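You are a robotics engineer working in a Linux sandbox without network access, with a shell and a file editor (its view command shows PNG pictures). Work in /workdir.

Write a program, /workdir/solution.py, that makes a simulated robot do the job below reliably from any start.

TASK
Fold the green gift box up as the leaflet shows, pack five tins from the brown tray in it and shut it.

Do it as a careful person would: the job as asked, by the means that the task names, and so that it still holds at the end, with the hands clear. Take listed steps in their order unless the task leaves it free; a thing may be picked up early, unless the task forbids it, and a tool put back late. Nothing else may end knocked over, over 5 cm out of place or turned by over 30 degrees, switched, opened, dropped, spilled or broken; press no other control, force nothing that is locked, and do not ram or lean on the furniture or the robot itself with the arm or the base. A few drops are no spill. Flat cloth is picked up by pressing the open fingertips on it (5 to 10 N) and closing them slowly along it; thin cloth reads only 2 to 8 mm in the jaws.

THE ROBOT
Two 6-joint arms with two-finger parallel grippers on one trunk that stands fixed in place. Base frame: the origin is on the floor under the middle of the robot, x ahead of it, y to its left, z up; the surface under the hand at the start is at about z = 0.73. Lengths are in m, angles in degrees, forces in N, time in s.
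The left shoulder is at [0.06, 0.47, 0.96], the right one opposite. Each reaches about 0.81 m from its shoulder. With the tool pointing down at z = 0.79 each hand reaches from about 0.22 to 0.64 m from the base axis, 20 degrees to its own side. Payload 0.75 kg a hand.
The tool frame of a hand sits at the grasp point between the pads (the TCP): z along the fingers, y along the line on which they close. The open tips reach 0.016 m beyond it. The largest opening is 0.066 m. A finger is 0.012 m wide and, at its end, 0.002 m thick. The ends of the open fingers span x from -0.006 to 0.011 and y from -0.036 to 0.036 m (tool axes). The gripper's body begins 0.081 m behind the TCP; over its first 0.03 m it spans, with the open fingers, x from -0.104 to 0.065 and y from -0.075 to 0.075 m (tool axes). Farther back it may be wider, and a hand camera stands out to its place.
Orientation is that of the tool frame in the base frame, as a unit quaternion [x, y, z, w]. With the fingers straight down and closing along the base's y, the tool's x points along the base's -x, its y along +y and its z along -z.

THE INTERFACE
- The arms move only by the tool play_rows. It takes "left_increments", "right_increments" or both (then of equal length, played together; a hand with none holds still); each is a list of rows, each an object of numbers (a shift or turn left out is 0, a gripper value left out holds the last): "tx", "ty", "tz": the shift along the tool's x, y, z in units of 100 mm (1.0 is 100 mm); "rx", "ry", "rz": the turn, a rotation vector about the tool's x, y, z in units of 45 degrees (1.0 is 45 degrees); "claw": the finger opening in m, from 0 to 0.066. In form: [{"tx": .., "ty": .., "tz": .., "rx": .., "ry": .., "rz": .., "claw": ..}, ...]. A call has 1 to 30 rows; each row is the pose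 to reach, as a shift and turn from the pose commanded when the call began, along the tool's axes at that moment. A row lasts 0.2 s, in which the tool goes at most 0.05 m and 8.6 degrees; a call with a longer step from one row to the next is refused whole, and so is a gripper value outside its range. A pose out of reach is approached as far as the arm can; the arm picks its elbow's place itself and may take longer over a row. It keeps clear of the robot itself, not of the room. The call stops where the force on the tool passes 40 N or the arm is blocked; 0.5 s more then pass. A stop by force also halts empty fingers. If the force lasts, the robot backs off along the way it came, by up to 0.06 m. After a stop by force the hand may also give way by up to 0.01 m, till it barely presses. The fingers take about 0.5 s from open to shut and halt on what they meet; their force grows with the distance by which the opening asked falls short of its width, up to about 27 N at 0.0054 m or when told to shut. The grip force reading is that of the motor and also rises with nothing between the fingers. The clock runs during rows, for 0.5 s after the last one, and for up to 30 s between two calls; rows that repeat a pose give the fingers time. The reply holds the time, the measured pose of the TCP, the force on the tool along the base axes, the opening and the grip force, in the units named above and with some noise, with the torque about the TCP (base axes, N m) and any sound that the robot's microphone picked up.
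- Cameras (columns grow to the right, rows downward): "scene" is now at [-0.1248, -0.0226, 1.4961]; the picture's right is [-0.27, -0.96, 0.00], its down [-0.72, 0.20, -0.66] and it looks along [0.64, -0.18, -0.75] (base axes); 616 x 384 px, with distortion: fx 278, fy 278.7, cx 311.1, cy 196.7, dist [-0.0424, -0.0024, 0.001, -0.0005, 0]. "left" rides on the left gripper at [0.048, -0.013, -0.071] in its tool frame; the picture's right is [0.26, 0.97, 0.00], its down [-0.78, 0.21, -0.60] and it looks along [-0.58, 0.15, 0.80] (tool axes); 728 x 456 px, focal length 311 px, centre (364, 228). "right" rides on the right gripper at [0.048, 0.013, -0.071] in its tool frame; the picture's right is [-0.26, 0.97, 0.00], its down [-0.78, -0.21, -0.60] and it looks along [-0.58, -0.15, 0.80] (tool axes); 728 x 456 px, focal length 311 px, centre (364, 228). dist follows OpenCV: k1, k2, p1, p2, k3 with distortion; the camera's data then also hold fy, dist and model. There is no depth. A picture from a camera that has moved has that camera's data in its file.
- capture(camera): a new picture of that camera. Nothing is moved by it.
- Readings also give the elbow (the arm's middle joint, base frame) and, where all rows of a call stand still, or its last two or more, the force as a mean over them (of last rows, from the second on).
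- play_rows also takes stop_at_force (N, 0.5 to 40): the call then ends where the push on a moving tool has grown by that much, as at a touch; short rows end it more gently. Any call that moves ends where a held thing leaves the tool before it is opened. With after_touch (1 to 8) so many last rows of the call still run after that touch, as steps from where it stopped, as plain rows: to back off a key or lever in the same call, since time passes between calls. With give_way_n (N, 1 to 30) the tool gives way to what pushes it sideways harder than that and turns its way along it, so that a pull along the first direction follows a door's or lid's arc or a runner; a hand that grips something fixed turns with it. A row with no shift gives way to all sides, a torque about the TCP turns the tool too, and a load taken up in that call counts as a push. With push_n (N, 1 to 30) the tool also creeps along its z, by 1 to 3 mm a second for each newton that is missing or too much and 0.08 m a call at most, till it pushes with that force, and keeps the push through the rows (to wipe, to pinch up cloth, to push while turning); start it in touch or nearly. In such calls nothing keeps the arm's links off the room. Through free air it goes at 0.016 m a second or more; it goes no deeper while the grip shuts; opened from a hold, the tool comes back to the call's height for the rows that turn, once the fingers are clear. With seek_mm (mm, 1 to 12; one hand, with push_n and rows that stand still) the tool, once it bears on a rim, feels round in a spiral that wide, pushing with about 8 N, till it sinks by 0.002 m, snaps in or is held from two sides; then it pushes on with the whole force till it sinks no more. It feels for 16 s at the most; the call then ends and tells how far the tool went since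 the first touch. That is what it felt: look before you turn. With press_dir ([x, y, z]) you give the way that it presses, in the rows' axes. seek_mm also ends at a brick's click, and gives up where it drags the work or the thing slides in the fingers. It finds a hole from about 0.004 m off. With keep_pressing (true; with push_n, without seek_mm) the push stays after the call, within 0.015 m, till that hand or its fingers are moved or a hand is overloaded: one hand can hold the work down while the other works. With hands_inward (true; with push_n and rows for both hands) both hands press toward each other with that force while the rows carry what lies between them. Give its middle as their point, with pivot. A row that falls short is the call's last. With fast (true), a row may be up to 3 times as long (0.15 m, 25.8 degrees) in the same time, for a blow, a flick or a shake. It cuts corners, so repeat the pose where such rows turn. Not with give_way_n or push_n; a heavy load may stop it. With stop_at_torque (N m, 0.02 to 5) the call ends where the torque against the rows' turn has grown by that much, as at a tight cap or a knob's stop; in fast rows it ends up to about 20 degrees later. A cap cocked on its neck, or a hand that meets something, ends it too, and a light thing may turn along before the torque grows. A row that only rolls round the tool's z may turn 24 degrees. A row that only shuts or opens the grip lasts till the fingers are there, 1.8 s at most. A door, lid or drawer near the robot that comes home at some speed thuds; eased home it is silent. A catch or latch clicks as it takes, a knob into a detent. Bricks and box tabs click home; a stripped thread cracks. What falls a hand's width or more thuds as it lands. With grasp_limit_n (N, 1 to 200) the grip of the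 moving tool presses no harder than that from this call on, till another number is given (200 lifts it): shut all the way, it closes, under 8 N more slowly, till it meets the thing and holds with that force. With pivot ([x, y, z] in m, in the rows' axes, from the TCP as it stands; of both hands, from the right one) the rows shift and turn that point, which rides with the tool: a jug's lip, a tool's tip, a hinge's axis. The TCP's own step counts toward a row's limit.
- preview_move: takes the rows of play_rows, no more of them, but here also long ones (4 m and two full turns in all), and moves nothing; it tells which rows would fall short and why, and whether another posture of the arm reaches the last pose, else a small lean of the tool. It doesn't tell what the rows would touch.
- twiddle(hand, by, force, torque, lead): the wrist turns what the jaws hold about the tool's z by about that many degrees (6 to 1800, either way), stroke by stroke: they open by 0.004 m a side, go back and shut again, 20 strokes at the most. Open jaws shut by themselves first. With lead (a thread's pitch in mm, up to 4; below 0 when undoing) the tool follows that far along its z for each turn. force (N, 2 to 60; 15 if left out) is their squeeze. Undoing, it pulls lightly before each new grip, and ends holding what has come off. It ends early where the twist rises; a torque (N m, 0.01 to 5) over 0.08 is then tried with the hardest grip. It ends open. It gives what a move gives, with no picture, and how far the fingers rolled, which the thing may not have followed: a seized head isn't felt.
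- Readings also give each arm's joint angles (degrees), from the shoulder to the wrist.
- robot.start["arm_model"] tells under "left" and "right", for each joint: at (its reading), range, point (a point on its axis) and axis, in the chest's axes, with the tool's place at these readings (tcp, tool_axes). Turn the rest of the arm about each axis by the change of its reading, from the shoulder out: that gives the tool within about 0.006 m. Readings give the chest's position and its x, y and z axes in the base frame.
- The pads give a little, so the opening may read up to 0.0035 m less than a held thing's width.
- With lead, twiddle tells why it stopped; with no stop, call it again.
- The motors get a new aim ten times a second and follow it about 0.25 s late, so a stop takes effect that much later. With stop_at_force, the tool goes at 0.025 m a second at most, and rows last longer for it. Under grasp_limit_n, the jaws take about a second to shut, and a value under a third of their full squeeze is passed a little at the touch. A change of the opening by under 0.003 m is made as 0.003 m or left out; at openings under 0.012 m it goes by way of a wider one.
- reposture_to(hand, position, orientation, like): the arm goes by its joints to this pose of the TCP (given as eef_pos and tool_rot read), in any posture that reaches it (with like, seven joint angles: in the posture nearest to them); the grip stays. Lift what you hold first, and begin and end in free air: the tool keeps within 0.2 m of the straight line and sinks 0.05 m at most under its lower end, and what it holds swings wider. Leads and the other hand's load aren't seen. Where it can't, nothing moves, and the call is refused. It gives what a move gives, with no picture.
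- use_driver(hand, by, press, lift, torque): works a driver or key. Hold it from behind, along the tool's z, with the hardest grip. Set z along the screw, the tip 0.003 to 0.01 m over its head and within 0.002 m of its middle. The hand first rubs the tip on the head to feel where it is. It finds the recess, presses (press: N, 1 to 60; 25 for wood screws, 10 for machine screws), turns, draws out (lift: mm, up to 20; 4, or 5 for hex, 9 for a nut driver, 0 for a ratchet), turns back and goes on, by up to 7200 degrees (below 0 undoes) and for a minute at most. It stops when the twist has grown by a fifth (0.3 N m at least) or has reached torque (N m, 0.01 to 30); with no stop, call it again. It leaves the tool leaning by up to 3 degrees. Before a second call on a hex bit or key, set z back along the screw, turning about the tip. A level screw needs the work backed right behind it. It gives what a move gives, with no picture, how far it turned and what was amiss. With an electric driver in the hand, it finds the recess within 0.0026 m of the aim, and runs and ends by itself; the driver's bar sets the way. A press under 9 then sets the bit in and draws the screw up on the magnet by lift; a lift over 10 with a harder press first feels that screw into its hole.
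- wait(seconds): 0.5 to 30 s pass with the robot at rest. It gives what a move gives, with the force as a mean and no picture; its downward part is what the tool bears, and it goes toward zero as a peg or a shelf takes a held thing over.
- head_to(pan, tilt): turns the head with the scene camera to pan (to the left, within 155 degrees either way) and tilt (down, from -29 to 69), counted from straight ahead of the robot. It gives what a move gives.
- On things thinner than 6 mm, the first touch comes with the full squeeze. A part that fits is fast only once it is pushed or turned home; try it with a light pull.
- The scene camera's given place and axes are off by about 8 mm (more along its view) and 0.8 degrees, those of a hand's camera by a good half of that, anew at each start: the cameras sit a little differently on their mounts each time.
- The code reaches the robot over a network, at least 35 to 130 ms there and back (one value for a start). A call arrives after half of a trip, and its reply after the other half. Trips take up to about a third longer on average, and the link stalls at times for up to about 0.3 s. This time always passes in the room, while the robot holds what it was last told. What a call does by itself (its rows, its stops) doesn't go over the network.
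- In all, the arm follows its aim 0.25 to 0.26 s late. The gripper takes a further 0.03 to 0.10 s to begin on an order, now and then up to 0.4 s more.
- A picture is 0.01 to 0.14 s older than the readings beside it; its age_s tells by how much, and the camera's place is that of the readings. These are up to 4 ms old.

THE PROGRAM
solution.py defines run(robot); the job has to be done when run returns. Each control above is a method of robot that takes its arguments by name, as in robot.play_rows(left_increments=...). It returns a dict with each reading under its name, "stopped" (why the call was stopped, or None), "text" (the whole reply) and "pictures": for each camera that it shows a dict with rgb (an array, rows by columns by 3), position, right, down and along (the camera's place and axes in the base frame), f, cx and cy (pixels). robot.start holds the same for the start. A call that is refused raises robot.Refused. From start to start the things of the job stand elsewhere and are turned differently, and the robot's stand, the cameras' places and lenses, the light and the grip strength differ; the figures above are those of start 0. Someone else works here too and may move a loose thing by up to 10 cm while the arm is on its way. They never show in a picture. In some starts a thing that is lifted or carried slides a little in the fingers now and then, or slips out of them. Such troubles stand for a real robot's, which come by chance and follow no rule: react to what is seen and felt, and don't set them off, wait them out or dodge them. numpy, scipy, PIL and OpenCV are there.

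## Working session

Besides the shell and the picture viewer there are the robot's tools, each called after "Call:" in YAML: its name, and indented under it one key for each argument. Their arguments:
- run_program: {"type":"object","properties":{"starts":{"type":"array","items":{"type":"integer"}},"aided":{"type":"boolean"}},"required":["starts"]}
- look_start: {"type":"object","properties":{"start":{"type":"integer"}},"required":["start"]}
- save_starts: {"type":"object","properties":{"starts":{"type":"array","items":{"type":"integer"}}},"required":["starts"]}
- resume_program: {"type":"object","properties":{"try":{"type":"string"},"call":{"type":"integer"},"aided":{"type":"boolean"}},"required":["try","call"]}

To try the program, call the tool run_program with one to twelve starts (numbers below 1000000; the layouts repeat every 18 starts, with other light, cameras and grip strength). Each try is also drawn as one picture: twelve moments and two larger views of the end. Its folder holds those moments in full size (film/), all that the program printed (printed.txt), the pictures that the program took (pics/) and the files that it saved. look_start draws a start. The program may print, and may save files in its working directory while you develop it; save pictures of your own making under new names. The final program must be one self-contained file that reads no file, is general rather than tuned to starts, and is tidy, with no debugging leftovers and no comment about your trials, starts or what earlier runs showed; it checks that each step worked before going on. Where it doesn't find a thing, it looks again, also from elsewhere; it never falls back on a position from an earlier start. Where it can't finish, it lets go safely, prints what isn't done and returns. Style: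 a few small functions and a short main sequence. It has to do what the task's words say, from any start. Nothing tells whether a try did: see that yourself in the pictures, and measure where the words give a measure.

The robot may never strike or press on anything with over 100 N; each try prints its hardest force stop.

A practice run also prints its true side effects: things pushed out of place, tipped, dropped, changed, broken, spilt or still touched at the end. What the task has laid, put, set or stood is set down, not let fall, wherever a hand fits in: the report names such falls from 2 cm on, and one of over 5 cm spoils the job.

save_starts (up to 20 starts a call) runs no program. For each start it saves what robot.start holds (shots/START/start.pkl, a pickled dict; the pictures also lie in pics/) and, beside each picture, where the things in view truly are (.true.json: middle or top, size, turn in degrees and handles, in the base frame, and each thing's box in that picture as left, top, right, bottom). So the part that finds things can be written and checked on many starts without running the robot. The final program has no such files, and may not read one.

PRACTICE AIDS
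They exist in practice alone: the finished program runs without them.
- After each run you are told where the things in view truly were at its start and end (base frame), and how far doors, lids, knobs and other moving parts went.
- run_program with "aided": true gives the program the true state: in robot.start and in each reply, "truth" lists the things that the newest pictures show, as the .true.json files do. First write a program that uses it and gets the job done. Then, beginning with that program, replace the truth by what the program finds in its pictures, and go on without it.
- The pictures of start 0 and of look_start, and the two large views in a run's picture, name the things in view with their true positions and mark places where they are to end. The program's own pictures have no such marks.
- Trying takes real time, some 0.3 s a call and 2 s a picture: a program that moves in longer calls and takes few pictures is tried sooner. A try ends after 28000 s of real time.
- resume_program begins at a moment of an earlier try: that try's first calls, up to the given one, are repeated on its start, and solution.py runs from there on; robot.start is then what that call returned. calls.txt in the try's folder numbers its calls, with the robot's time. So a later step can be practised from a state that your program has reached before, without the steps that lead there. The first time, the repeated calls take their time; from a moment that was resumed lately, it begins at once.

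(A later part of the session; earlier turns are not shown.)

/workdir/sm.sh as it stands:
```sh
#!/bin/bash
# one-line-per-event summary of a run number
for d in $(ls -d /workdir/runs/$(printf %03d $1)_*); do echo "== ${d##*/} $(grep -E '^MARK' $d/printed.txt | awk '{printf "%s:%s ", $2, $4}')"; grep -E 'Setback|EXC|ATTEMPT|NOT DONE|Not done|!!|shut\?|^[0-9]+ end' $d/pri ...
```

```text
                                                                                                                                                                                                                                                                                                                                                                                                                                                                                                                                                                                                                                                                                                                                                                                                                                                                                                                                                                                                                                                                                                                                                                                                                                                                                                                                                                                                                                                                                                                                                                                                                                                                                                                                                                                                                                                                                                                                                                                                                                                                                         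                                                                                                                                                                                                                                                                                                                                                                                                                                                                                                         .

start 9: the program ran to its end; ended at 1280 s after 669 calls; force stops 0; side effects: none; picture: runs/060_start9/film.png
truly, at the start (base frame, m): green gift box middle [0.327, 0.263, 0.731], turned 4.0 degrees; tin middle [0.373, -0.025, 0.749], turned 28.0 degrees; green gift box inside top [0.327, 0.265, 0.733], turned 4.0 degrees; tin middle [0.345, -0.091, 0.749], turned -22.0 degrees; tin middle [0.417, -0.082, 0.749], turned 3.0 degrees; tin middle [0.389, -0.148, 0.749], turned -47.0 degrees; tin middle [0.318, -0.158, 0.749], turned -72.0 degrees; brown tray middle [0.374, -0.103, 0.737], turned -22.0 degrees; green gift box front wall middle [0.335, 0.147, 0.731], turned to -0.0 degrees (shut 90.0, open 0.0); green gift box right side middle [0.439, 0.271, 0.731], turned to 0.0 degrees (shut 90.0, open 0.0); green gift box wall top middle [0.337, 0.118, 0.731], turned to -0.0 degrees (shut 90.0, open 0.0); green gift box right front ear middle [0.446, 0.153, 0.731], turned to -0.0 degrees (shut 90.0, open 0.0); green gift box inner wall middle [0.339, 0.09, 0.731], turned to 0.0 degrees (shut 90.0, open 0.0); green gift box left side middle [0.216, 0.256, 0.731], turned to 0.0 degrees (shut 90.0, open 0.0); green gift box left front ear middle [0.224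, 0.138, 0.731], turned to -0.0 degrees (shut 90.0, open 0.0); green gift box back wall middle [0.319, 0.38, 0.731], turned to -0.0 degrees (shut 90.0, open 0.0)
truly, at the end (base frame, m): green gift box inside top [0.338, 0.129, 0.733], turned -6.0 degrees; yellow t-shirt middle [0.533, 0.785, 0.741], its own corners (two of the hem, then the upper outer ends) [[0.643, 0.813, 0.743], [0.642, 0.737, 0.738], [0.563, 0.719, 0.739], [0.562, 0.848, 0.741]], the middle of its top edge [0.645, 0.79, 0.739], 28% lying open
truly, parts that move: green gift box front wall turns from 90 (shut) to 0 (open) degrees: -0 at the start, -1 to 91.7 on the way, 89.5 at the end; green gift box right side turns from 90 (shut) to 0 (open) degrees: 0 at the start, 0 to 135 on the way, 89.6 at the end; green gift box wall top turns from 90 (shut) to 0 (open) degrees: -0 at the start, -1.5 to 82.5 on the way, 82.3 at the end; green gift box right front ear turns from 90 (shut) to 0 (open) degrees: -0 at the start, -1 to 139.9 on the way, 89.6 at the end; green gift box inner wall turns from 90 (shut) to 0 (open) degrees: 0 at the start, 0 to 122.7 on the way, 96.8 at the end; green gift box left side turns from 90 (shut) to 0 (open) degrees: 0 at the start, 0 to 134.2 on the way, 89.6 at the end; green gift box left front ear turns from 90 (shut) to 0 (open) degrees: -0 at the start, -0 to 139.3 on the way, 89.6 at the end; green gift box back wall turns from 90 (shut) to 0 (open) degrees: -0 at the start, -0.6 to 87.6 on the way, 87.6 at the end
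                                                                                                                                                                                                                                                                                                                                                                                                                                                                                                                                                                                                                                                                                                                                                                                                                                                                                                                                                                                                                                                                                                                                                                                                                                                                                                                                                                                                                                                                                                                                                                                                                                                                                                                                                                                                                                                                                                                                                                                                                                                                                                                                                                                                                                                                                                                                                                                                                                                                                                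                                                                                                  .

start 12: the program ran to its end; ended at 1266 s after 715 calls; force stops 0; side effects: none; picture: runs/060_start12/film.png
truly, at the start (base frame, m): green gift box middle [0.374, 0.223, 0.731], turned -5.0 degrees; tin middle [0.414, -0.204, 0.749], turned 0.0 degrees; green gift box inside top [0.374, 0.224, 0.733], turned -5.0 degrees; tin middle [0.304, -0.11, 0.749], turned 100.0 degrees; tin middle [0.372, -0.086, 0.749], turned 75.0 degrees; tin middle [0.359, -0.157, 0.749], turned 50.0 degrees; tin middle [0.426, -0.133, 0.749], turned 25.0 degrees; brown tray middle [0.379, -0.133, 0.737], turned 50.0 degrees; green gift box front wall middle [0.363, 0.106, 0.731], turned to -0.0 degrees (shut 90.0, open 0.0); green gift box wall top middle [0.361, 0.078, 0.731], turned to -0.0 degrees (shut 90.0, open 0.0); green gift box inner wall middle [0.358, 0.05, 0.731], turned to 0.0 degrees (shut 90.0, open 0.0); green gift box left front ear middle [0.252, 0.116, 0.731], turned to -0.0 degrees (shut 90.0, open 0.0); green gift box right front ear middle [0.474, 0.096, 0.731], turned to -0.0 degrees (shut 90.0, open 0.0); green gift box left side middle [0.262, 0.233, 0.731], turned to 0.0 degrees (shut 90.0, open 0.0); green gift box right side middle [0.485, 0.213, 0.731], turned to 0.0 degrees (shut 90.0, open 0.0); green gift box back wall middle [0.384, 0.339, 0.731], turned to -0.0 degrees (shut 90.0, open 0.0)
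truly, at the end (base frame, m): green gift box middle [0.364, 0.09, 0.731], turned -2.0 degrees
truly, parts that move: green gift box front wall turns from 90 (shut) to 0 (open) degrees: -0 at the start, -0.4 to 90.6 on the way, 89.5 at the end; green gift box wall top turns from 90 (shut) to 0 (open) degrees: -0 at the start, -0 to 83.3 on the way, 81.7 at the end; green gift box inner wall turns from 90 (shut) to 0 (open) degrees: 0 at the start, 0 to 139.4 on the way, 97.4 at the end; green gift box left front ear turns from 90 (shut) to 0 (open) degrees: -0 at the start, -1.6 to 139.2 on the way, 89.6 at the end; green gift box right front ear turns from 90 (shut) to 0 (open) degrees: -0 at the start, -0.7 to 140.5 on the way, 89.6 at the end; green gift box left side turns from 90 (shut) to 0 (open) degrees: 0 at the start, 0 to 135.5 on the way, 89.6 at the end; green gift box right side turns from 90 (shut) to 0 (open) degrees: 0 at the start, 0 to 134.4 on the way, 89.6 at the end; green gift box back wall turns from 90 (shut) to 0 (open) degrees: -0 at the start, -1.1 to 87.9 on the way, 87.9 at the end
                                                                                                                                                                                                                                                                                                                                                                                                                                                                                                                                                                                                                                                                                                                                                                                                                                                                                                                                                                                                                                                                                                                                                                                                                                                                                                                  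                                                                                                                                                                                                                                                                                                                                                                                                                                                                                                                                                                                                                                                                                                                                                                                                                                                                                                                                                                                                                                                                                                                                                                                                                                                                                .

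start 14: the program ran to its end; ended at 1203 s after 789 calls; force stops 0; side effects: none; picture: runs/060_start14/film.png
truly, at the start (base frame, m): green gift box middle [0.34, 0.113, 0.731], turned 22.0 degrees; tin middle [0.41, -0.277, 0.749], turned -34.0 degrees; green gift box inside top [0.339, 0.114, 0.733], turned 22.0 degrees; tin middle [0.421, -0.206, 0.749], turned 16.0 degrees; tin middle [0.354, -0.231, 0.749], turned -9.0 degrees; tin middle [0.343, -0.302, 0.749], turned -59.0 degrees; tin middle [0.366, -0.16, 0.749], turned 41.0 degrees; green gift box front wall middle [0.384, 0.005, 0.731], turned to -0.0 degrees (shut 90.0, open 0.0); green gift box wall top middle [0.395, -0.022, 0.731], turned to -0.0 degrees (shut 90.0, open 0.0); green gift box inner wall middle [0.405, -0.048, 0.731], turned to 0.0 degrees (shut 90.0, open 0.0); green gift box left front ear middle [0.281, -0.038, 0.731], turned to -0.0 degrees (shut 90.0, open 0.0); green gift box left side middle [0.236, 0.071, 0.731], turned to 0.0 degrees (shut 90.0, open 0.0); green gift box right front ear middle [0.487, 0.046, 0.731], turned to -0.0 degrees (shut 90.0, open 0.0); green gift box right side middle [0.443, 0.155, 0.731], turned to 0.0 degrees (shut 90.0, open 0.0); brown tray middle [0.385, -0.236, 0.737], turned -9.0 degrees; green gift box back wall middle [0.296, 0.221, 0.731], turned to -0.0 degrees (shut 90.0, open 0.0)
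truly, at the end (base frame, m): green gift box middle [0.373, 0.089, 0.732], turned 33.0 degrees; tin middle [0.41, -0.277, 0.749], turned -34.0 degrees; green gift box inside top [0.372, 0.09, 0.733], turned 33.0 degrees; tin middle [0.421, -0.206, 0.749], turned 16.0 degrees; tin middle [0.354, -0.231, 0.749], turned -9.0 degrees; tin middle [0.343, -0.302, 0.749], turned -59.0 degrees; tin middle [0.366, -0.16, 0.749], turned 41.0 degrees; green gift box right lid wing middle [0.332, 0.339, 0.732], turned to 0.1 degrees (shut 90.0, open 0.0); green gift box lid middle [0.249, 0.281, 0.731], turned to 0.0 degrees (shut 90.0, open 0.0); green gift box lid flap middle [0.191, 0.37, 0.732], turned to 0.1 degrees (shut 90.0, open 0.0); green gift box right back ear middle [0.373, 0.198, 0.757], turned to 83.0 degrees (shut 90.0, open 0.0); green gift box back wall middle [0.309, 0.187, 0.732], turned to -0.0 degrees (shut 90.0, open 0.0); green gift box left lid wing middle [0.162, 0.228, 0.732], turned to 0.4 degrees (shut 90.0, open 0.0); green gift box left back ear middle [0.273, 0.134, 0.757], turned to 82.6 degrees (shut 90.0, open 0.0); green gift box right side middle [0.446, 0.136, 0.757], turned to 89.0 degrees (shut 90.0, open 0.0); green gift box left side middle [0.3, 0.042, 0.757], turned to 89.0 degrees (shut 90.0, open 0.0)
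truly, parts that move: green gift box front wall turns from 90 (shut) to 0 (open) degrees: -0 at the start, -0.4 to 90.6 on the way, 89.4 at the end; green gift box wall top turns from 90 (shut) to 0 (open) degrees: -0 at the start, -1.3 to 88.2 on the way, 86.9 at the end; green gift box inner wall turns from 90 (shut) to 0 (open) degrees: 0 at the start, 0 to 126.2 on the way, 92.3 at the end; green gift box left front ear turns from 90 (shut) to 0 (open) degrees: -0 at the start, -2.8 to 139.7 on the way, 89.6 at the end; green gift box left side turns from 90 (shut) to 0 (open) degrees: 0 at the start, 0 to 136.5 on the way, 89 at the end; green gift box right front ear turns from 90 (shut) to 0 (open) degrees: -0 at the start, -1.3 to 138.5 on the way, 89.6 at the end; green gift box right side turns from 90 (shut) to 0 (open) degrees: 0 at the start, 0 to 135.2 on the way, 89 at the end; green gift box back wall turns from 90 (shut) to 0 (open) degrees: -0 at the start, -1 to 1.3 on the way, -0 at the end
                                                                                                                                                                                                                                                                                                                                                                                                                                                                                                                                                                                                                                                                                                                                                                                                                                                                                                                                                                                                                                                                                                                                                                                                                                                                                                                                                                                                                            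                                                                                                                                                                                                                                                                                                                                                                                                                                                                                                                                                                                                                                                                                                                                                                                                                                                                                                                                                                                                                                                                                                                                                                      .

start 17: the program ran to its end; ended at 1546 s after 856 calls; force stops 1, the hardest at 40 N; side effects: none; picture: runs/060_start17/film.png
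truly, at the start (base frame, m): green gift box middle [0.473, 0.271, 0.731], turned 22.0 degrees; tin middle [0.384, -0.14, 0.749], turned -96.0 degrees; green gift box inside top [0.473, 0.273, 0.733], turned 22.0 degrees; tin middle [0.414, -0.205, 0.749], turned -71.0 degrees; tin middle [0.456, -0.147, 0.749], turned -46.0 degrees; tin middle [0.343, -0.198, 0.749], turned -121.0 degrees; tin middle [0.313, -0.133, 0.749], turned -146.0 degrees; green gift box left front ear middle [0.414, 0.12, 0.731], turned to -0.0 degrees (shut 90.0, open 0.0); green gift box left side middle [0.37, 0.229, 0.731], turned to 0.0 degrees (shut 90.0, open 0.0); brown tray middle [0.381, -0.17, 0.737], turned -96.0 degrees; green gift box left back ear middle [0.327, 0.337, 0.731], turned to 0.0 degrees (shut 90.0, open 0.0); green gift box front wall middle [0.517, 0.163, 0.731], turned to -0.0 degrees (shut 90.0, open 0.0); green gift box wall top middle [0.527, 0.136, 0.731], turned to -0.0 degrees (shut 90.0, open 0.0); green gift box inner wall middle [0.538, 0.11, 0.731], turned to 0.0 degrees (shut 90.0, open 0.0); green gift box back wall middle [0.43, 0.379, 0.731], turned to -0.0 degrees (shut 90.0, open 0.0); green gift box right front ear middle [0.621, 0.203, 0.731], turned to -0.0 degrees (shut 90.0, open 0.0)
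truly, at the end (base frame, m): 
truly, parts that move: green gift box left front ear turns from 90 (shut) to 0 (open) degrees: -0 at the start, -0 to 139.3 on the way, 89.6 at the end; green gift box left side turns from 90 (shut) to 0 (open) degrees: 0 at the start, 0 to 133.1 on the way, 89.6 at the end; green gift box left back ear turns from 90 (shut) to 0 (open) degrees: 0 at the start, -0.1 to 139.1 on the way, 89.5 at the end; green gift box front wall turns from 90 (shut) to 0 (open) degrees: -0 at the start, -1.5 to 90.6 on the way, 89.4 at the end; green gift box wall top turns from 90 (shut) to 0 (open) degrees: -0 at the start, -1.2 to 90 on the way, 88.2 at the end; green gift box inner wall turns from 90 (shut) to 0 (open) degrees: 0 at the start, 0 to 126.5 on the way, 90.9 at the end; green gift box back wall turns from 90 (shut) to 0 (open) degrees: -0 at the start, -0.9 to 90.5 on the way, 88.2 at the end; green gift box right front ear turns from 90 (shut) to 0 (open) degrees: -0 at the start, -1.6 to 139.7 on the way, 89.6 at the end
                                                                                                                                                                                                                                                                                                                                                                                                                                                                                                                                                                                                                                                                                                                                                                                                                                                                                                                                                                                                                                                                                                                                                                                                                                                                                                                                                                             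                                                                                                                                                                                                                                                                                                                                                                                                                                                                                                                                                                                                                                                                                                                                                                                                                                                                                                                                                                                                                                                                                                                                                                                                                     .
```

```bash
cd /workdir && ./sm.sh 60
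```

```text
== 060_start1 ready:61 sides:144 ears:241 front:378 wings:470 flap:504 back:539 tins:675 
ATTEMPT FAILED 256 the left arm: stopped in row 1 (left hand): the held thing left the tool
   !! 352 heard: click, click
ATTEMPT FAILED 695 the left arm: stopped in row 3 (left hand): the force on the tool passed its limit at 40 N 
  shut? 8.784810126582279 179.89144412626845
  shut? 4.659090909090909 179.33512589359086
  shut? 4.076923076923077 179.04874153120076
  shut? 4.346938775510204 179.24657701956613
== 060_start12 ready:64 sides:154 ears:249 front:408 wings:495 flap:527 back:562 tins:680 lid:714 
   !! 392 heard: click, click
ATTEMPT FAILED 629 the tin is no longer there
  shut? 1.1590909090909092 179.60312864998767
715 end [0.364, 0.09, 0.731] -2.0 0 
== 060_start14 ready:64 sides:285 ears:385 front:528 
Setback: the far side does not come up
   !! 514 heard: click, click
Setback: the far wing does not come up
EXC run:1854 > experiment:1916 > carry_out:1785 > raise_wings:1766 > raise_panel:1284 > survey:1892 > survey:1020 > look:346 > g:1810 RuntimeError: step too long
== 060_start17 ready:61 sides:173 ears:267 front:414 wings:602 flap:652 back:688 tins:788 lid:855 
ATTEMPT FAILED 283 the left arm: stopped in row 12 (left hand): the held thing left the tool
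ATTEMPT FAILED 311 the left arm: stopped in row 9 (left hand): the held thing left the tool
   !! 399 heard: click, click
Setback: the left arm: stopped in row 1 (left hand): the force on the tool passed its limit at 40 N 
  shut? 1.5625 179.38990227176825
  shut? 1.3888888888888888 179.22679188306773
856 end None None None 
== 060_start3 ready:64 sides:246 ears:345 front:500 wings:635 flap:667 back:702 tins:810 lid:844 
ATTEMPT FAILED 371 the left arm: stopped in row 12 (left hand): the held thing left the tool
ATTEMPT FAILED 402 the left arm: stopped in row 9 (left hand): the held thing left the tool
   !! 484 heard: click, click
  shut? 0.9345794392523364 179.1218591282436
845 end None None None 
== 060_start5 ready:61 sides:163 ears:259 front:389 
   !! 376 heard: click, click
Setback: the far wing does not come up
EXC run:1854 > experiment:1916 > carry_out:1785 > raise_wings:1766 > raise_panel:1279 > pinch_up:1225 > lead:1000 > move:311 > _traced:1840 > play:271 > g:1810 RuntimeErr
== 060_start7 ready:64 
Setback: the left hand has no room
Setback: the left hand has no room
Setback: the left hand has no room
Setback: the left hand has no room
NOT DONE raising the sides
114 end [0.424, 0.255, 0.732] -15.0 0 LS=80
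== 060_start9 ready:64 sides:152 ears:250 front:364 wings:467 flap:501 back:538 tins:634 lid:668 
   !! 351 heard: click, click
  shut? 1.264367816091954 179.07825456177818
669 end None None None BW=88
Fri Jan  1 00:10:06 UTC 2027
```

```bash
cd /workdir && wc -l src/*.py && cat src/a_core.py
```

```text
  352 src/a_core.py
  179 src/b_vision.py
  179 src/c_box.py
  205 src/d_room.py
  511 src/e_steps.py
  104 src/f_lid.py
  166 src/g_tins.py
  103 src/h_setup.py
 1799 total
"""Folds a mailer box, packs five tins into it and shuts it.

Lengths are in mm and angles in degrees; joint angles alone are in radians. Poses are 4x4 matrices.
A hand's pose is that of the point midway between the ends of its fingers.
"""
from contextlib import suppress
from itertools import product

import cv2
import numpy as np
from scipy.ndimage import map_coordinates
from scipy.optimize import minimize
from scipy.spatial.transform import Rotation

TABLE = 730.0
DEG = np.pi / 180


class Failed(Exception):
    """A step of the job could not be done."""


class Slipped(Failed):
    """A move ended because something left the fingers."""


def attempt():
    """For a step whose outcome is looked at afterwards."""
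    return suppress(Failed)


# ---------------------------------------------------------------- geometry

def shift(x=0.0, y=0.0, z=0.0):
    pose = np.eye(4)
    pose[:3, 3] = x, y, z
    return pose


def turn(x=0.0, y=0.0, z=0.0):
    pose = np.eye(4)
    pose[:3, :3] = cv2.Rodrigues(np.array([x, y, z]) * DEG)[0]
    return pose


def nudge(six):
    return shift(*six[:3]) @ turn(*six[3:])


inv = np.linalg.inv
norm = np.linalg.norm


def apply(pose, points):
    moved = np.asarray(points, float) @ np.swapaxes(pose[..., :3, :3], -1, -2)
    return moved + (pose[:3, 3] if pose.ndim == 2 else pose[..., None, :3, 3])


def between(a, b):
    """Shift and rotation vector that lead from pose a to pose b, in the outer axes."""
    return np.r_[b[:3, 3] - a[:3, 3], Rotation.from_matrix(b[:3, :3] @ a[:3, :3].T).as_rotvec() / DEG]


def blend(a, b, share):
    step = between(a, b) * share
    pose = turn(*step[3:]) @ a
    pose[:3, 3] = a[:3, 3] + step[:3]
    return pose


def steps(a, b, mm, degrees):
    step = between(a, b)
    return max(1, int(np.ceil(max(norm(step[:3]) / mm, norm(step[3:]) / degrees))))


# ---------------------------------------------------------------- the arms

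LINKS = [(0, 0, 0), (59.55, 0, 300), (0, 0, 200), (0, 0, 100), (0, 0, 105), (0, 0, 95)]
AXES = [2, 1, 1, 2, 1, 2]
MASSES = np.array([0, 1.0, 0.32, 0.41, 0.12, 0.75])
LIMITS = np.array([[-175, -104, 2, -175, -105, -175], [175, 70, 178, 175, 126, 175]]) * DEG
STIFFNESS = np.array([43, 265, 227, 50, 50, 10])
FINGER_ENDS = shift(3, 0, 16)
# Spread of an arm's errors: joint zeros, sag per load, link lengths, its stand, its camera's mount.
ARM_SPREAD = np.r_[np.array([1, 0.7, 0.7, 2.5, 2, 3]) * DEG, np.array([0.01, 0.04, 0.08, 0.3, 0.2, 1]) * DEG,
                   1.5, 1.5, 10, 10, 4, 0.5, 0.5, 1, 5, 5, 8, 0.5, 0.5, 0.5]
# Outline of the plate that carries the arms; it hides a strip of the table from the head.
PLATE = np.vstack([np.linspace((193, -450, 845), (193, 700, 845), 12), (110, 700, 845), (110, -450, 845)])


def chain(q, stretch=(0, 0)):
    """Hand pose, joint places and joint axes, counted from the shoulder."""
    axes, places, rot, at = [], [], np.eye(3), np.zeros(3)
    for angle, axis, link, extra in zip(q, AXES, LINKS, (0, *stretch, 0, 0, 0)):
        c, s = np.cos(angle), np.sin(angle)
        axes.append(rot[:, axis])
        places.append(at)
        rot = rot @ ([[c, -s, 0], [s, c, 0], [0, 0, 1]] if axis == 2 else [[c, 0, s], [0, 1, 0], [-s, 0, c]])
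        at = at + rot @ link + rot[:, 2] * extra
    pose = shift(*at)
    pose[:3, :3] = rot
    return pose @ FINGER_ENDS, np.array(places), np.array(axes)


def jacobian(q):
    pose, places, axes = chain(q)
    return np.vstack([np.cross(axes, pose[:3, 3] - places).T, axes.T / DEG])


def weight_torques(q):
    _, places, axes = chain(q)
    middles = (places + np.vstack([places[1:], places[5]])) / 2
    levers = np.cumsum((middles * MASSES[:, None])[::-1], 0)[::-1] - places * np.cumsum(MASSES[::-1])[::-1, None]
    return 9.81e-3 * (levers[:, 0] * axes[:, 1] - levers[:, 1] * axes[:, 0])


class Arm:
    """One arm, with a model of its errors and of how its soft joints trail their aims."""

    def __init__(self, name, reading):
        self.name = name
        self.side = 1 if name == "left" else -1
        self.shoulder = shift(60, 470 * self.side, 960)
        self.errors = np.zeros(len(ARM_SPREAD))
        self.read(reading)
        self.goal = self.q
        self.aim = self.nominal(self.q)
        self.claw = self.width
        self.way = np.zeros(6)
        self.astray = False
        self.mount = shift(44.8, -12.8 * self.side, -86.7) @ turn(z=165.1 * self.side) @ turn(y=36.64) @ turn(z=-90)
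        # Lag of each joint, in degrees, per term of lag_terms; refined by a Kalman filter as the arm moves.
        self.lag = np.array([[0, 0, 0.18, 0], [0, -0.06, 0.1, 0.11], [0, 0.03, 0.15, 0.11],
                             [0, 0, 0.25, 0], [0, 0, 0.23, 0], [0, 0, 0.22, 0]])
        self.lag_spread = np.array([np.diag(s) ** 2 for s in (
            [0.1, 0, 0.05, 0], [0.2, 0.06, 0.1, 0.03], [0.2, 0.1, 0.1, 0.04],
            [0.3, 1, 0.06, 0.1], [0.3, 1, 0.06, 0.1], [0.3, 1, 0.06, 0])])

    def read(self, reading):
        """Takes the joints from the reading, refined by the more finely given tool pose."""
        flip = -self.side
        q = np.delete(reading[self.name + "_joint angles"], 2) * DEG * [flip, 1, 1, flip, 1, flip]
        tool = shift(*np.multiply(reading[self.name + "_eef_pos"], 1000))
        tool[:3, :3] = Rotation.from_quat(reading[self.name + "_tool_rot"]).as_matrix()
        miss = between(self.nominal(q), tool @ FINGER_ENDS)
        self.q = q + np.linalg.lstsq(np.vstack([jacobian(q), np.eye(6) * 2 / DEG]), np.r_[miss, np.zeros(6)])[0]
        self.width = reading[self.name + "_width"] * 1000
        self.squeeze = reading[self.name + "_finger_force"]
        self.force = np.array(reading[self.name + "_contact_force"])

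    def holds(self):
        return self.width > 0.8

    def nominal(self, q):
        return self.shoulder @ chain(q)[0]

    def pose(self, q=None, errors=None):
        """Where the hand truly is."""
        q = self.q if q is None else q
        e = self.errors if errors is None else errors
        return self.shoulder @ nudge(e[14:20]) @ chain(q + e[:6] + e[6:12] * weight_torques(q), e[12:14])[0]

    def bias(self):
        """How far off the robot's own reckoning puts the hand, by which it keeps clear of itself."""
        q = self.solve_nominal(shift(330, 250 * self.side, TABLE) @ turn(y=180), None)
        return apply(self.nominal(q), (0, 0, -110)) - apply(self.pose(q), (0, 0, -110))

    def camera_mount(self, errors=None):
        e = self.errors if errors is None else errors
        return shift(*e[20:23]) @ self.mount @ turn(*e[23:])

    def solve(self, pose, near=None):
        """Joints that put the hand at the pose, with the wrist bent as it is at near; None where there are none."""
        q = self.solve_nominal(pose, near)
        wanted = pose
        for _ in range(4):
            true = self.solve_nominal(wanted, q)
            q = true - self.errors[:6] - self.errors[6:12] * weight_torques(q)
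            wanted = pose @ inv(self.pose(q)) @ self.nominal(true)
        inside = np.all((q > LIMITS[0] + 2 * DEG) & (q < LIMITS[1] - 2 * DEG))
        return q if inside and norm(between(self.pose(q), pose)) < 1 else None

    def solve_nominal(self, pose, near):
        return min(self.postures(pose)[0], key=lambda q: abs(q[3] - (0 if near is None else near[3])))

    def postures(self, poses):
        """The joints of a faultless arm for the poses, for both ways of bending the wrist, and the reach to spare."""
        local = inv(self.shoulder) @ poses @ inv(FINGER_ENDS)
        x, y, z = np.moveaxis(local[..., :3, 3] - 200 * local[..., :3, 2], -1, 0)
        upper, crook = np.hypot(59.55, 300), np.arctan2(59.55, 300)
        far = np.sqrt(x * x + y * y + z * z)
        span = far.clip(50, 600)
        waist = np.arctan2(y, x)
        shoulder = np.arctan2(np.hypot(x, y), z) - np.arccos((upper**2 + span**2 - 300**2) / (2 * upper * span)) - crook
        elbow = np.arccos((span**2 - upper**2 - 300**2) / (600 * upper)) + crook
        rot = np.moveaxis(local, (-2, -1), (0, 1))
        out, across = np.cos(waist) * rot[0] + np.sin(waist) * rot[1], np.cos(waist) * rot[1] - np.sin(waist) * rot[0]
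        c, s = np.cos(shoulder + elbow), np.sin(shoulder + elbow)
        down, along = c * out - s * rot[2], s * out + c * rot[2]
        return np.array([np.stack([waist, shoulder, elbow, np.arctan2(way * across[2], way * down[2]),
                                   way * np.arccos(along[2].clip(-1, 1)), np.arctan2(way * along[1], -way * along[0])], -1)
                         for way in (1, -1)]), 600 - far

    def joint_path(self, a, b):
        count = max(steps(self.pose(a), self.pose(b), 35, 7), int(abs(a - b).max() / DEG / 7))
        return np.linspace(a, b, count + 1)[1:]

    @staticmethod
    def lag_terms(q, way, relief=0.0):
        load = weight_torques(q)
        return np.stack([np.ones(6), load, way, way * abs(load + relief)], 1)

    def aims(self, path, force):
        """The poses to command so that the joints come to follow the path while the hand exerts the force."""
        aims = []
        for q in path:
            self.way = np.clip(self.way + (q - self.goal) / (0.05 * DEG), -1, 1)
            relief = -force @ jacobian(q)[:3] / 1000
            way = self.way * np.where(self.way * relief > 1, 0.3, 1)
            lag = (self.lag * self.lag_terms(q, way, relief)).sum(1) * DEG
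            aims.append(self.nominal(q + lag - relief / STIFFNESS))
            self.goal = q
        return aims

    def wanting(self):
        """The force that would take the hand from where it is to its goal."""
        levers = jacobian(self.q)[:3]
        return np.linalg.solve(levers / STIFFNESS @ levers.T / 1000 + 0.5 * np.eye(3), levers @ (self.goal - self.q))

    def learn(self, before):
        """Learns the lag from the joints that have just moved freely."""
        lags = (self.solve_nominal(self.aim, self.q) - self.q) / DEG
        for j, terms in enumerate(self.lag_terms(self.q, self.way)):
            if (self.q[j] - before[j]) * self.way[j] > 0.15 * DEG and abs(lags[j]) < 4:
                self.lag_spread[j][0, 0] += 0.05**2
                gain = self.lag_spread[j] @ terms / (terms @ self.lag_spread[j] @ terms + 0.2**2)
                self.lag[j] += gain * (lags[j] - self.lag[j] @ terms)
                self.lag_spread[j] -= np.outer(gain, terms @ self.lag_spread[j])


class Rig:
    """The robot: both arms and the cameras."""

    def __init__(self, robot):
        self.robot = robot
        self.left, self.right = self.arms = Arm("left", robot.start), Arm("right", robot.start)
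        self.head_errors = np.zeros(6)
        self.aside = self.box = self.room = None
        self.clicks = 0

    def other(self, arm):
        return self.arms[arm is self.left]

    def play(self, arm, path, claws=None, free=True, press=0.0, push=(0, 0), **options):
        """Leads the arm along a path of joint angles, one a row, pressing down and pushing sideways (newtons)."""
        rows, last, claw = [], arm.aim, arm.claw
        for aim, wanted in zip(arm.aims(path, np.array([*push[:2], -press])), claws or [claw] * len(path)):
            claw = claw if abs(wanted - claw) < 3 and 0.1 < wanted < 65.9 else wanted
            count = steps(last, aim, 44, 8.3)
            rows += [(blend(last, aim, (i + 1) / count), claw) for i in range(count)]
            last = aim
        before = arm.q
        for first in range(0, len(rows), 30):
            part = rows[first:first + 30]
            moves = [between(np.eye(4), FINGER_ENDS @ inv(arm.aim) @ aim @ inv(FINGER_ENDS)) for aim, _ in part]
            increments = [dict(zip(("tx", "ty", "tz", "rx", "ry", "rz"), np.r_[move[:3] / 100, move[3:] / 45].tolist()))
                          for move in moves]
            for row, (_, claw) in zip(increments, part):
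                if claw != arm.claw:
                    row["claw"], arm.claw = min(float(claw) / 1000, 0.066), claw
            self.reply = self.robot.play_rows(**{arm.name + "_increments": increments}, **options)
            arm.aim = part[-1][0]
            self.check(arm)
        if free and not press and not arm.astray:
            arm.learn(before)

    def read(self):
        for arm in self.arms:
            arm.read(self.reply)
        self.clicks += sum(line.count("click") for line in self.reply["text"].splitlines() if line.startswith("heard"))

    def check(self, arm):
        """Takes in the reply to a move of that arm. A stop leaves both arms aiming at where they are."""
        self.read()
        why = self.reply["stopped"]
        if why:
            for each in self.arms:
                each.goal, each.aim = each.q, each.nominal(each.q)
            arm.claw = arm.width
            raise (Slipped if "left the tool" in why else Failed)(f"the {arm.name} arm: {why}")
        if "out of reach" in self.reply["text"]:
            arm.aim = arm.nominal(arm.q + arm.solve_nominal(arm.aim, arm.q) - arm.goal)
            arm.goal, arm.astray = arm.q, True
            raise Failed(f"the {arm.name} arm fell short")

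    def move(self, arm, *poses, claw=None, pace=8, free=True, **options):
        """Moves the hand straight from pose to pose, pace mm a row. A pose may be a pair with an opening."""
        path, claws, q, last = [], [], arm.goal, arm.pose(arm.goal)
        opening = arm.claw if claw is None else claw
        for pose in poses:
            pose, wanted = pose if isinstance(pose, tuple) else (pose, opening)
            count = steps(last, pose, pace, min(pace * 0.75, 6))
            for share in np.arange(1, count + 1) / count:
                q, before = arm.solve(blend(last, pose, share), q), q
                if q is None:
                    raise Failed(f"the {arm.name} hand cannot reach {pose[:3, 3].round()}")
                rows = 1 + int(abs(q - before).max() / DEG / 10)
                path.extend(np.linspace(before, q, rows + 1)[1:])
                claws += [opening + (wanted - opening) * share] * rows
            last, opening = pose, wanted
        self.play(arm, path, claws, free, **options)

    def swing(self, arm, goal, claw=None):
        """Turns the joints straight to the goal.

        Rows cannot lead the wrist past its straight posture, nor an arm whose aim is not known exactly.
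        """
        path = list(arm.joint_path(arm.q, goal))
        if arm.astray or min(abs(q[4]) for q in path) < 12 * DEG:
            tool, flip = arm.nominal(goal) @ inv(FINGER_ENDS), -arm.side
            with suppress(self.robot.Refused):
                self.reply = self.robot.reposture_to(
                    hand=arm.name, position=(tool[:3, 3] / 1000).tolist(),
                    orientation=Rotation.from_matrix(tool[:3, :3]).as_quat().tolist(),
                    like=np.insert(goal * [flip, 1, 1, flip, 1, flip] / DEG, 2, 0).tolist())
                arm.goal, arm.aim, arm.astray, path = goal, arm.nominal(goal), False, []
                self.check(arm)
        self.play(arm, path + [goal], [arm.claw if claw is None else claw] * (len(path) + 1))

    def settle(self, arm, pose, within=1.3, tries=3):
        """Corrects the hand until it rests at the pose."""
        for _ in range(tries):
            if norm(between(arm.pose(), pose)[:3]) < within:
                return
            arm.goal = arm.q
            self.play(arm, [arm.solve(pose, arm.q)] * 2)

    def wait(self, seconds):
        if seconds:
            self.reply = self.robot.wait(seconds=float(seconds))
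            self.read()

    def look(self, arm=None):
        """A picture from that arm's camera, or else from the head's."""
        name = arm.name if arm else "scene"
        view = View(self.robot.capture(camera=name)["pictures"][name])
        view.pose = arm.pose() @ arm.camera_mount() if arm else view.pose @ nudge(self.head_errors)
        if not arm:
            view.hide(PLATE - self.left.bias())
        return view
```

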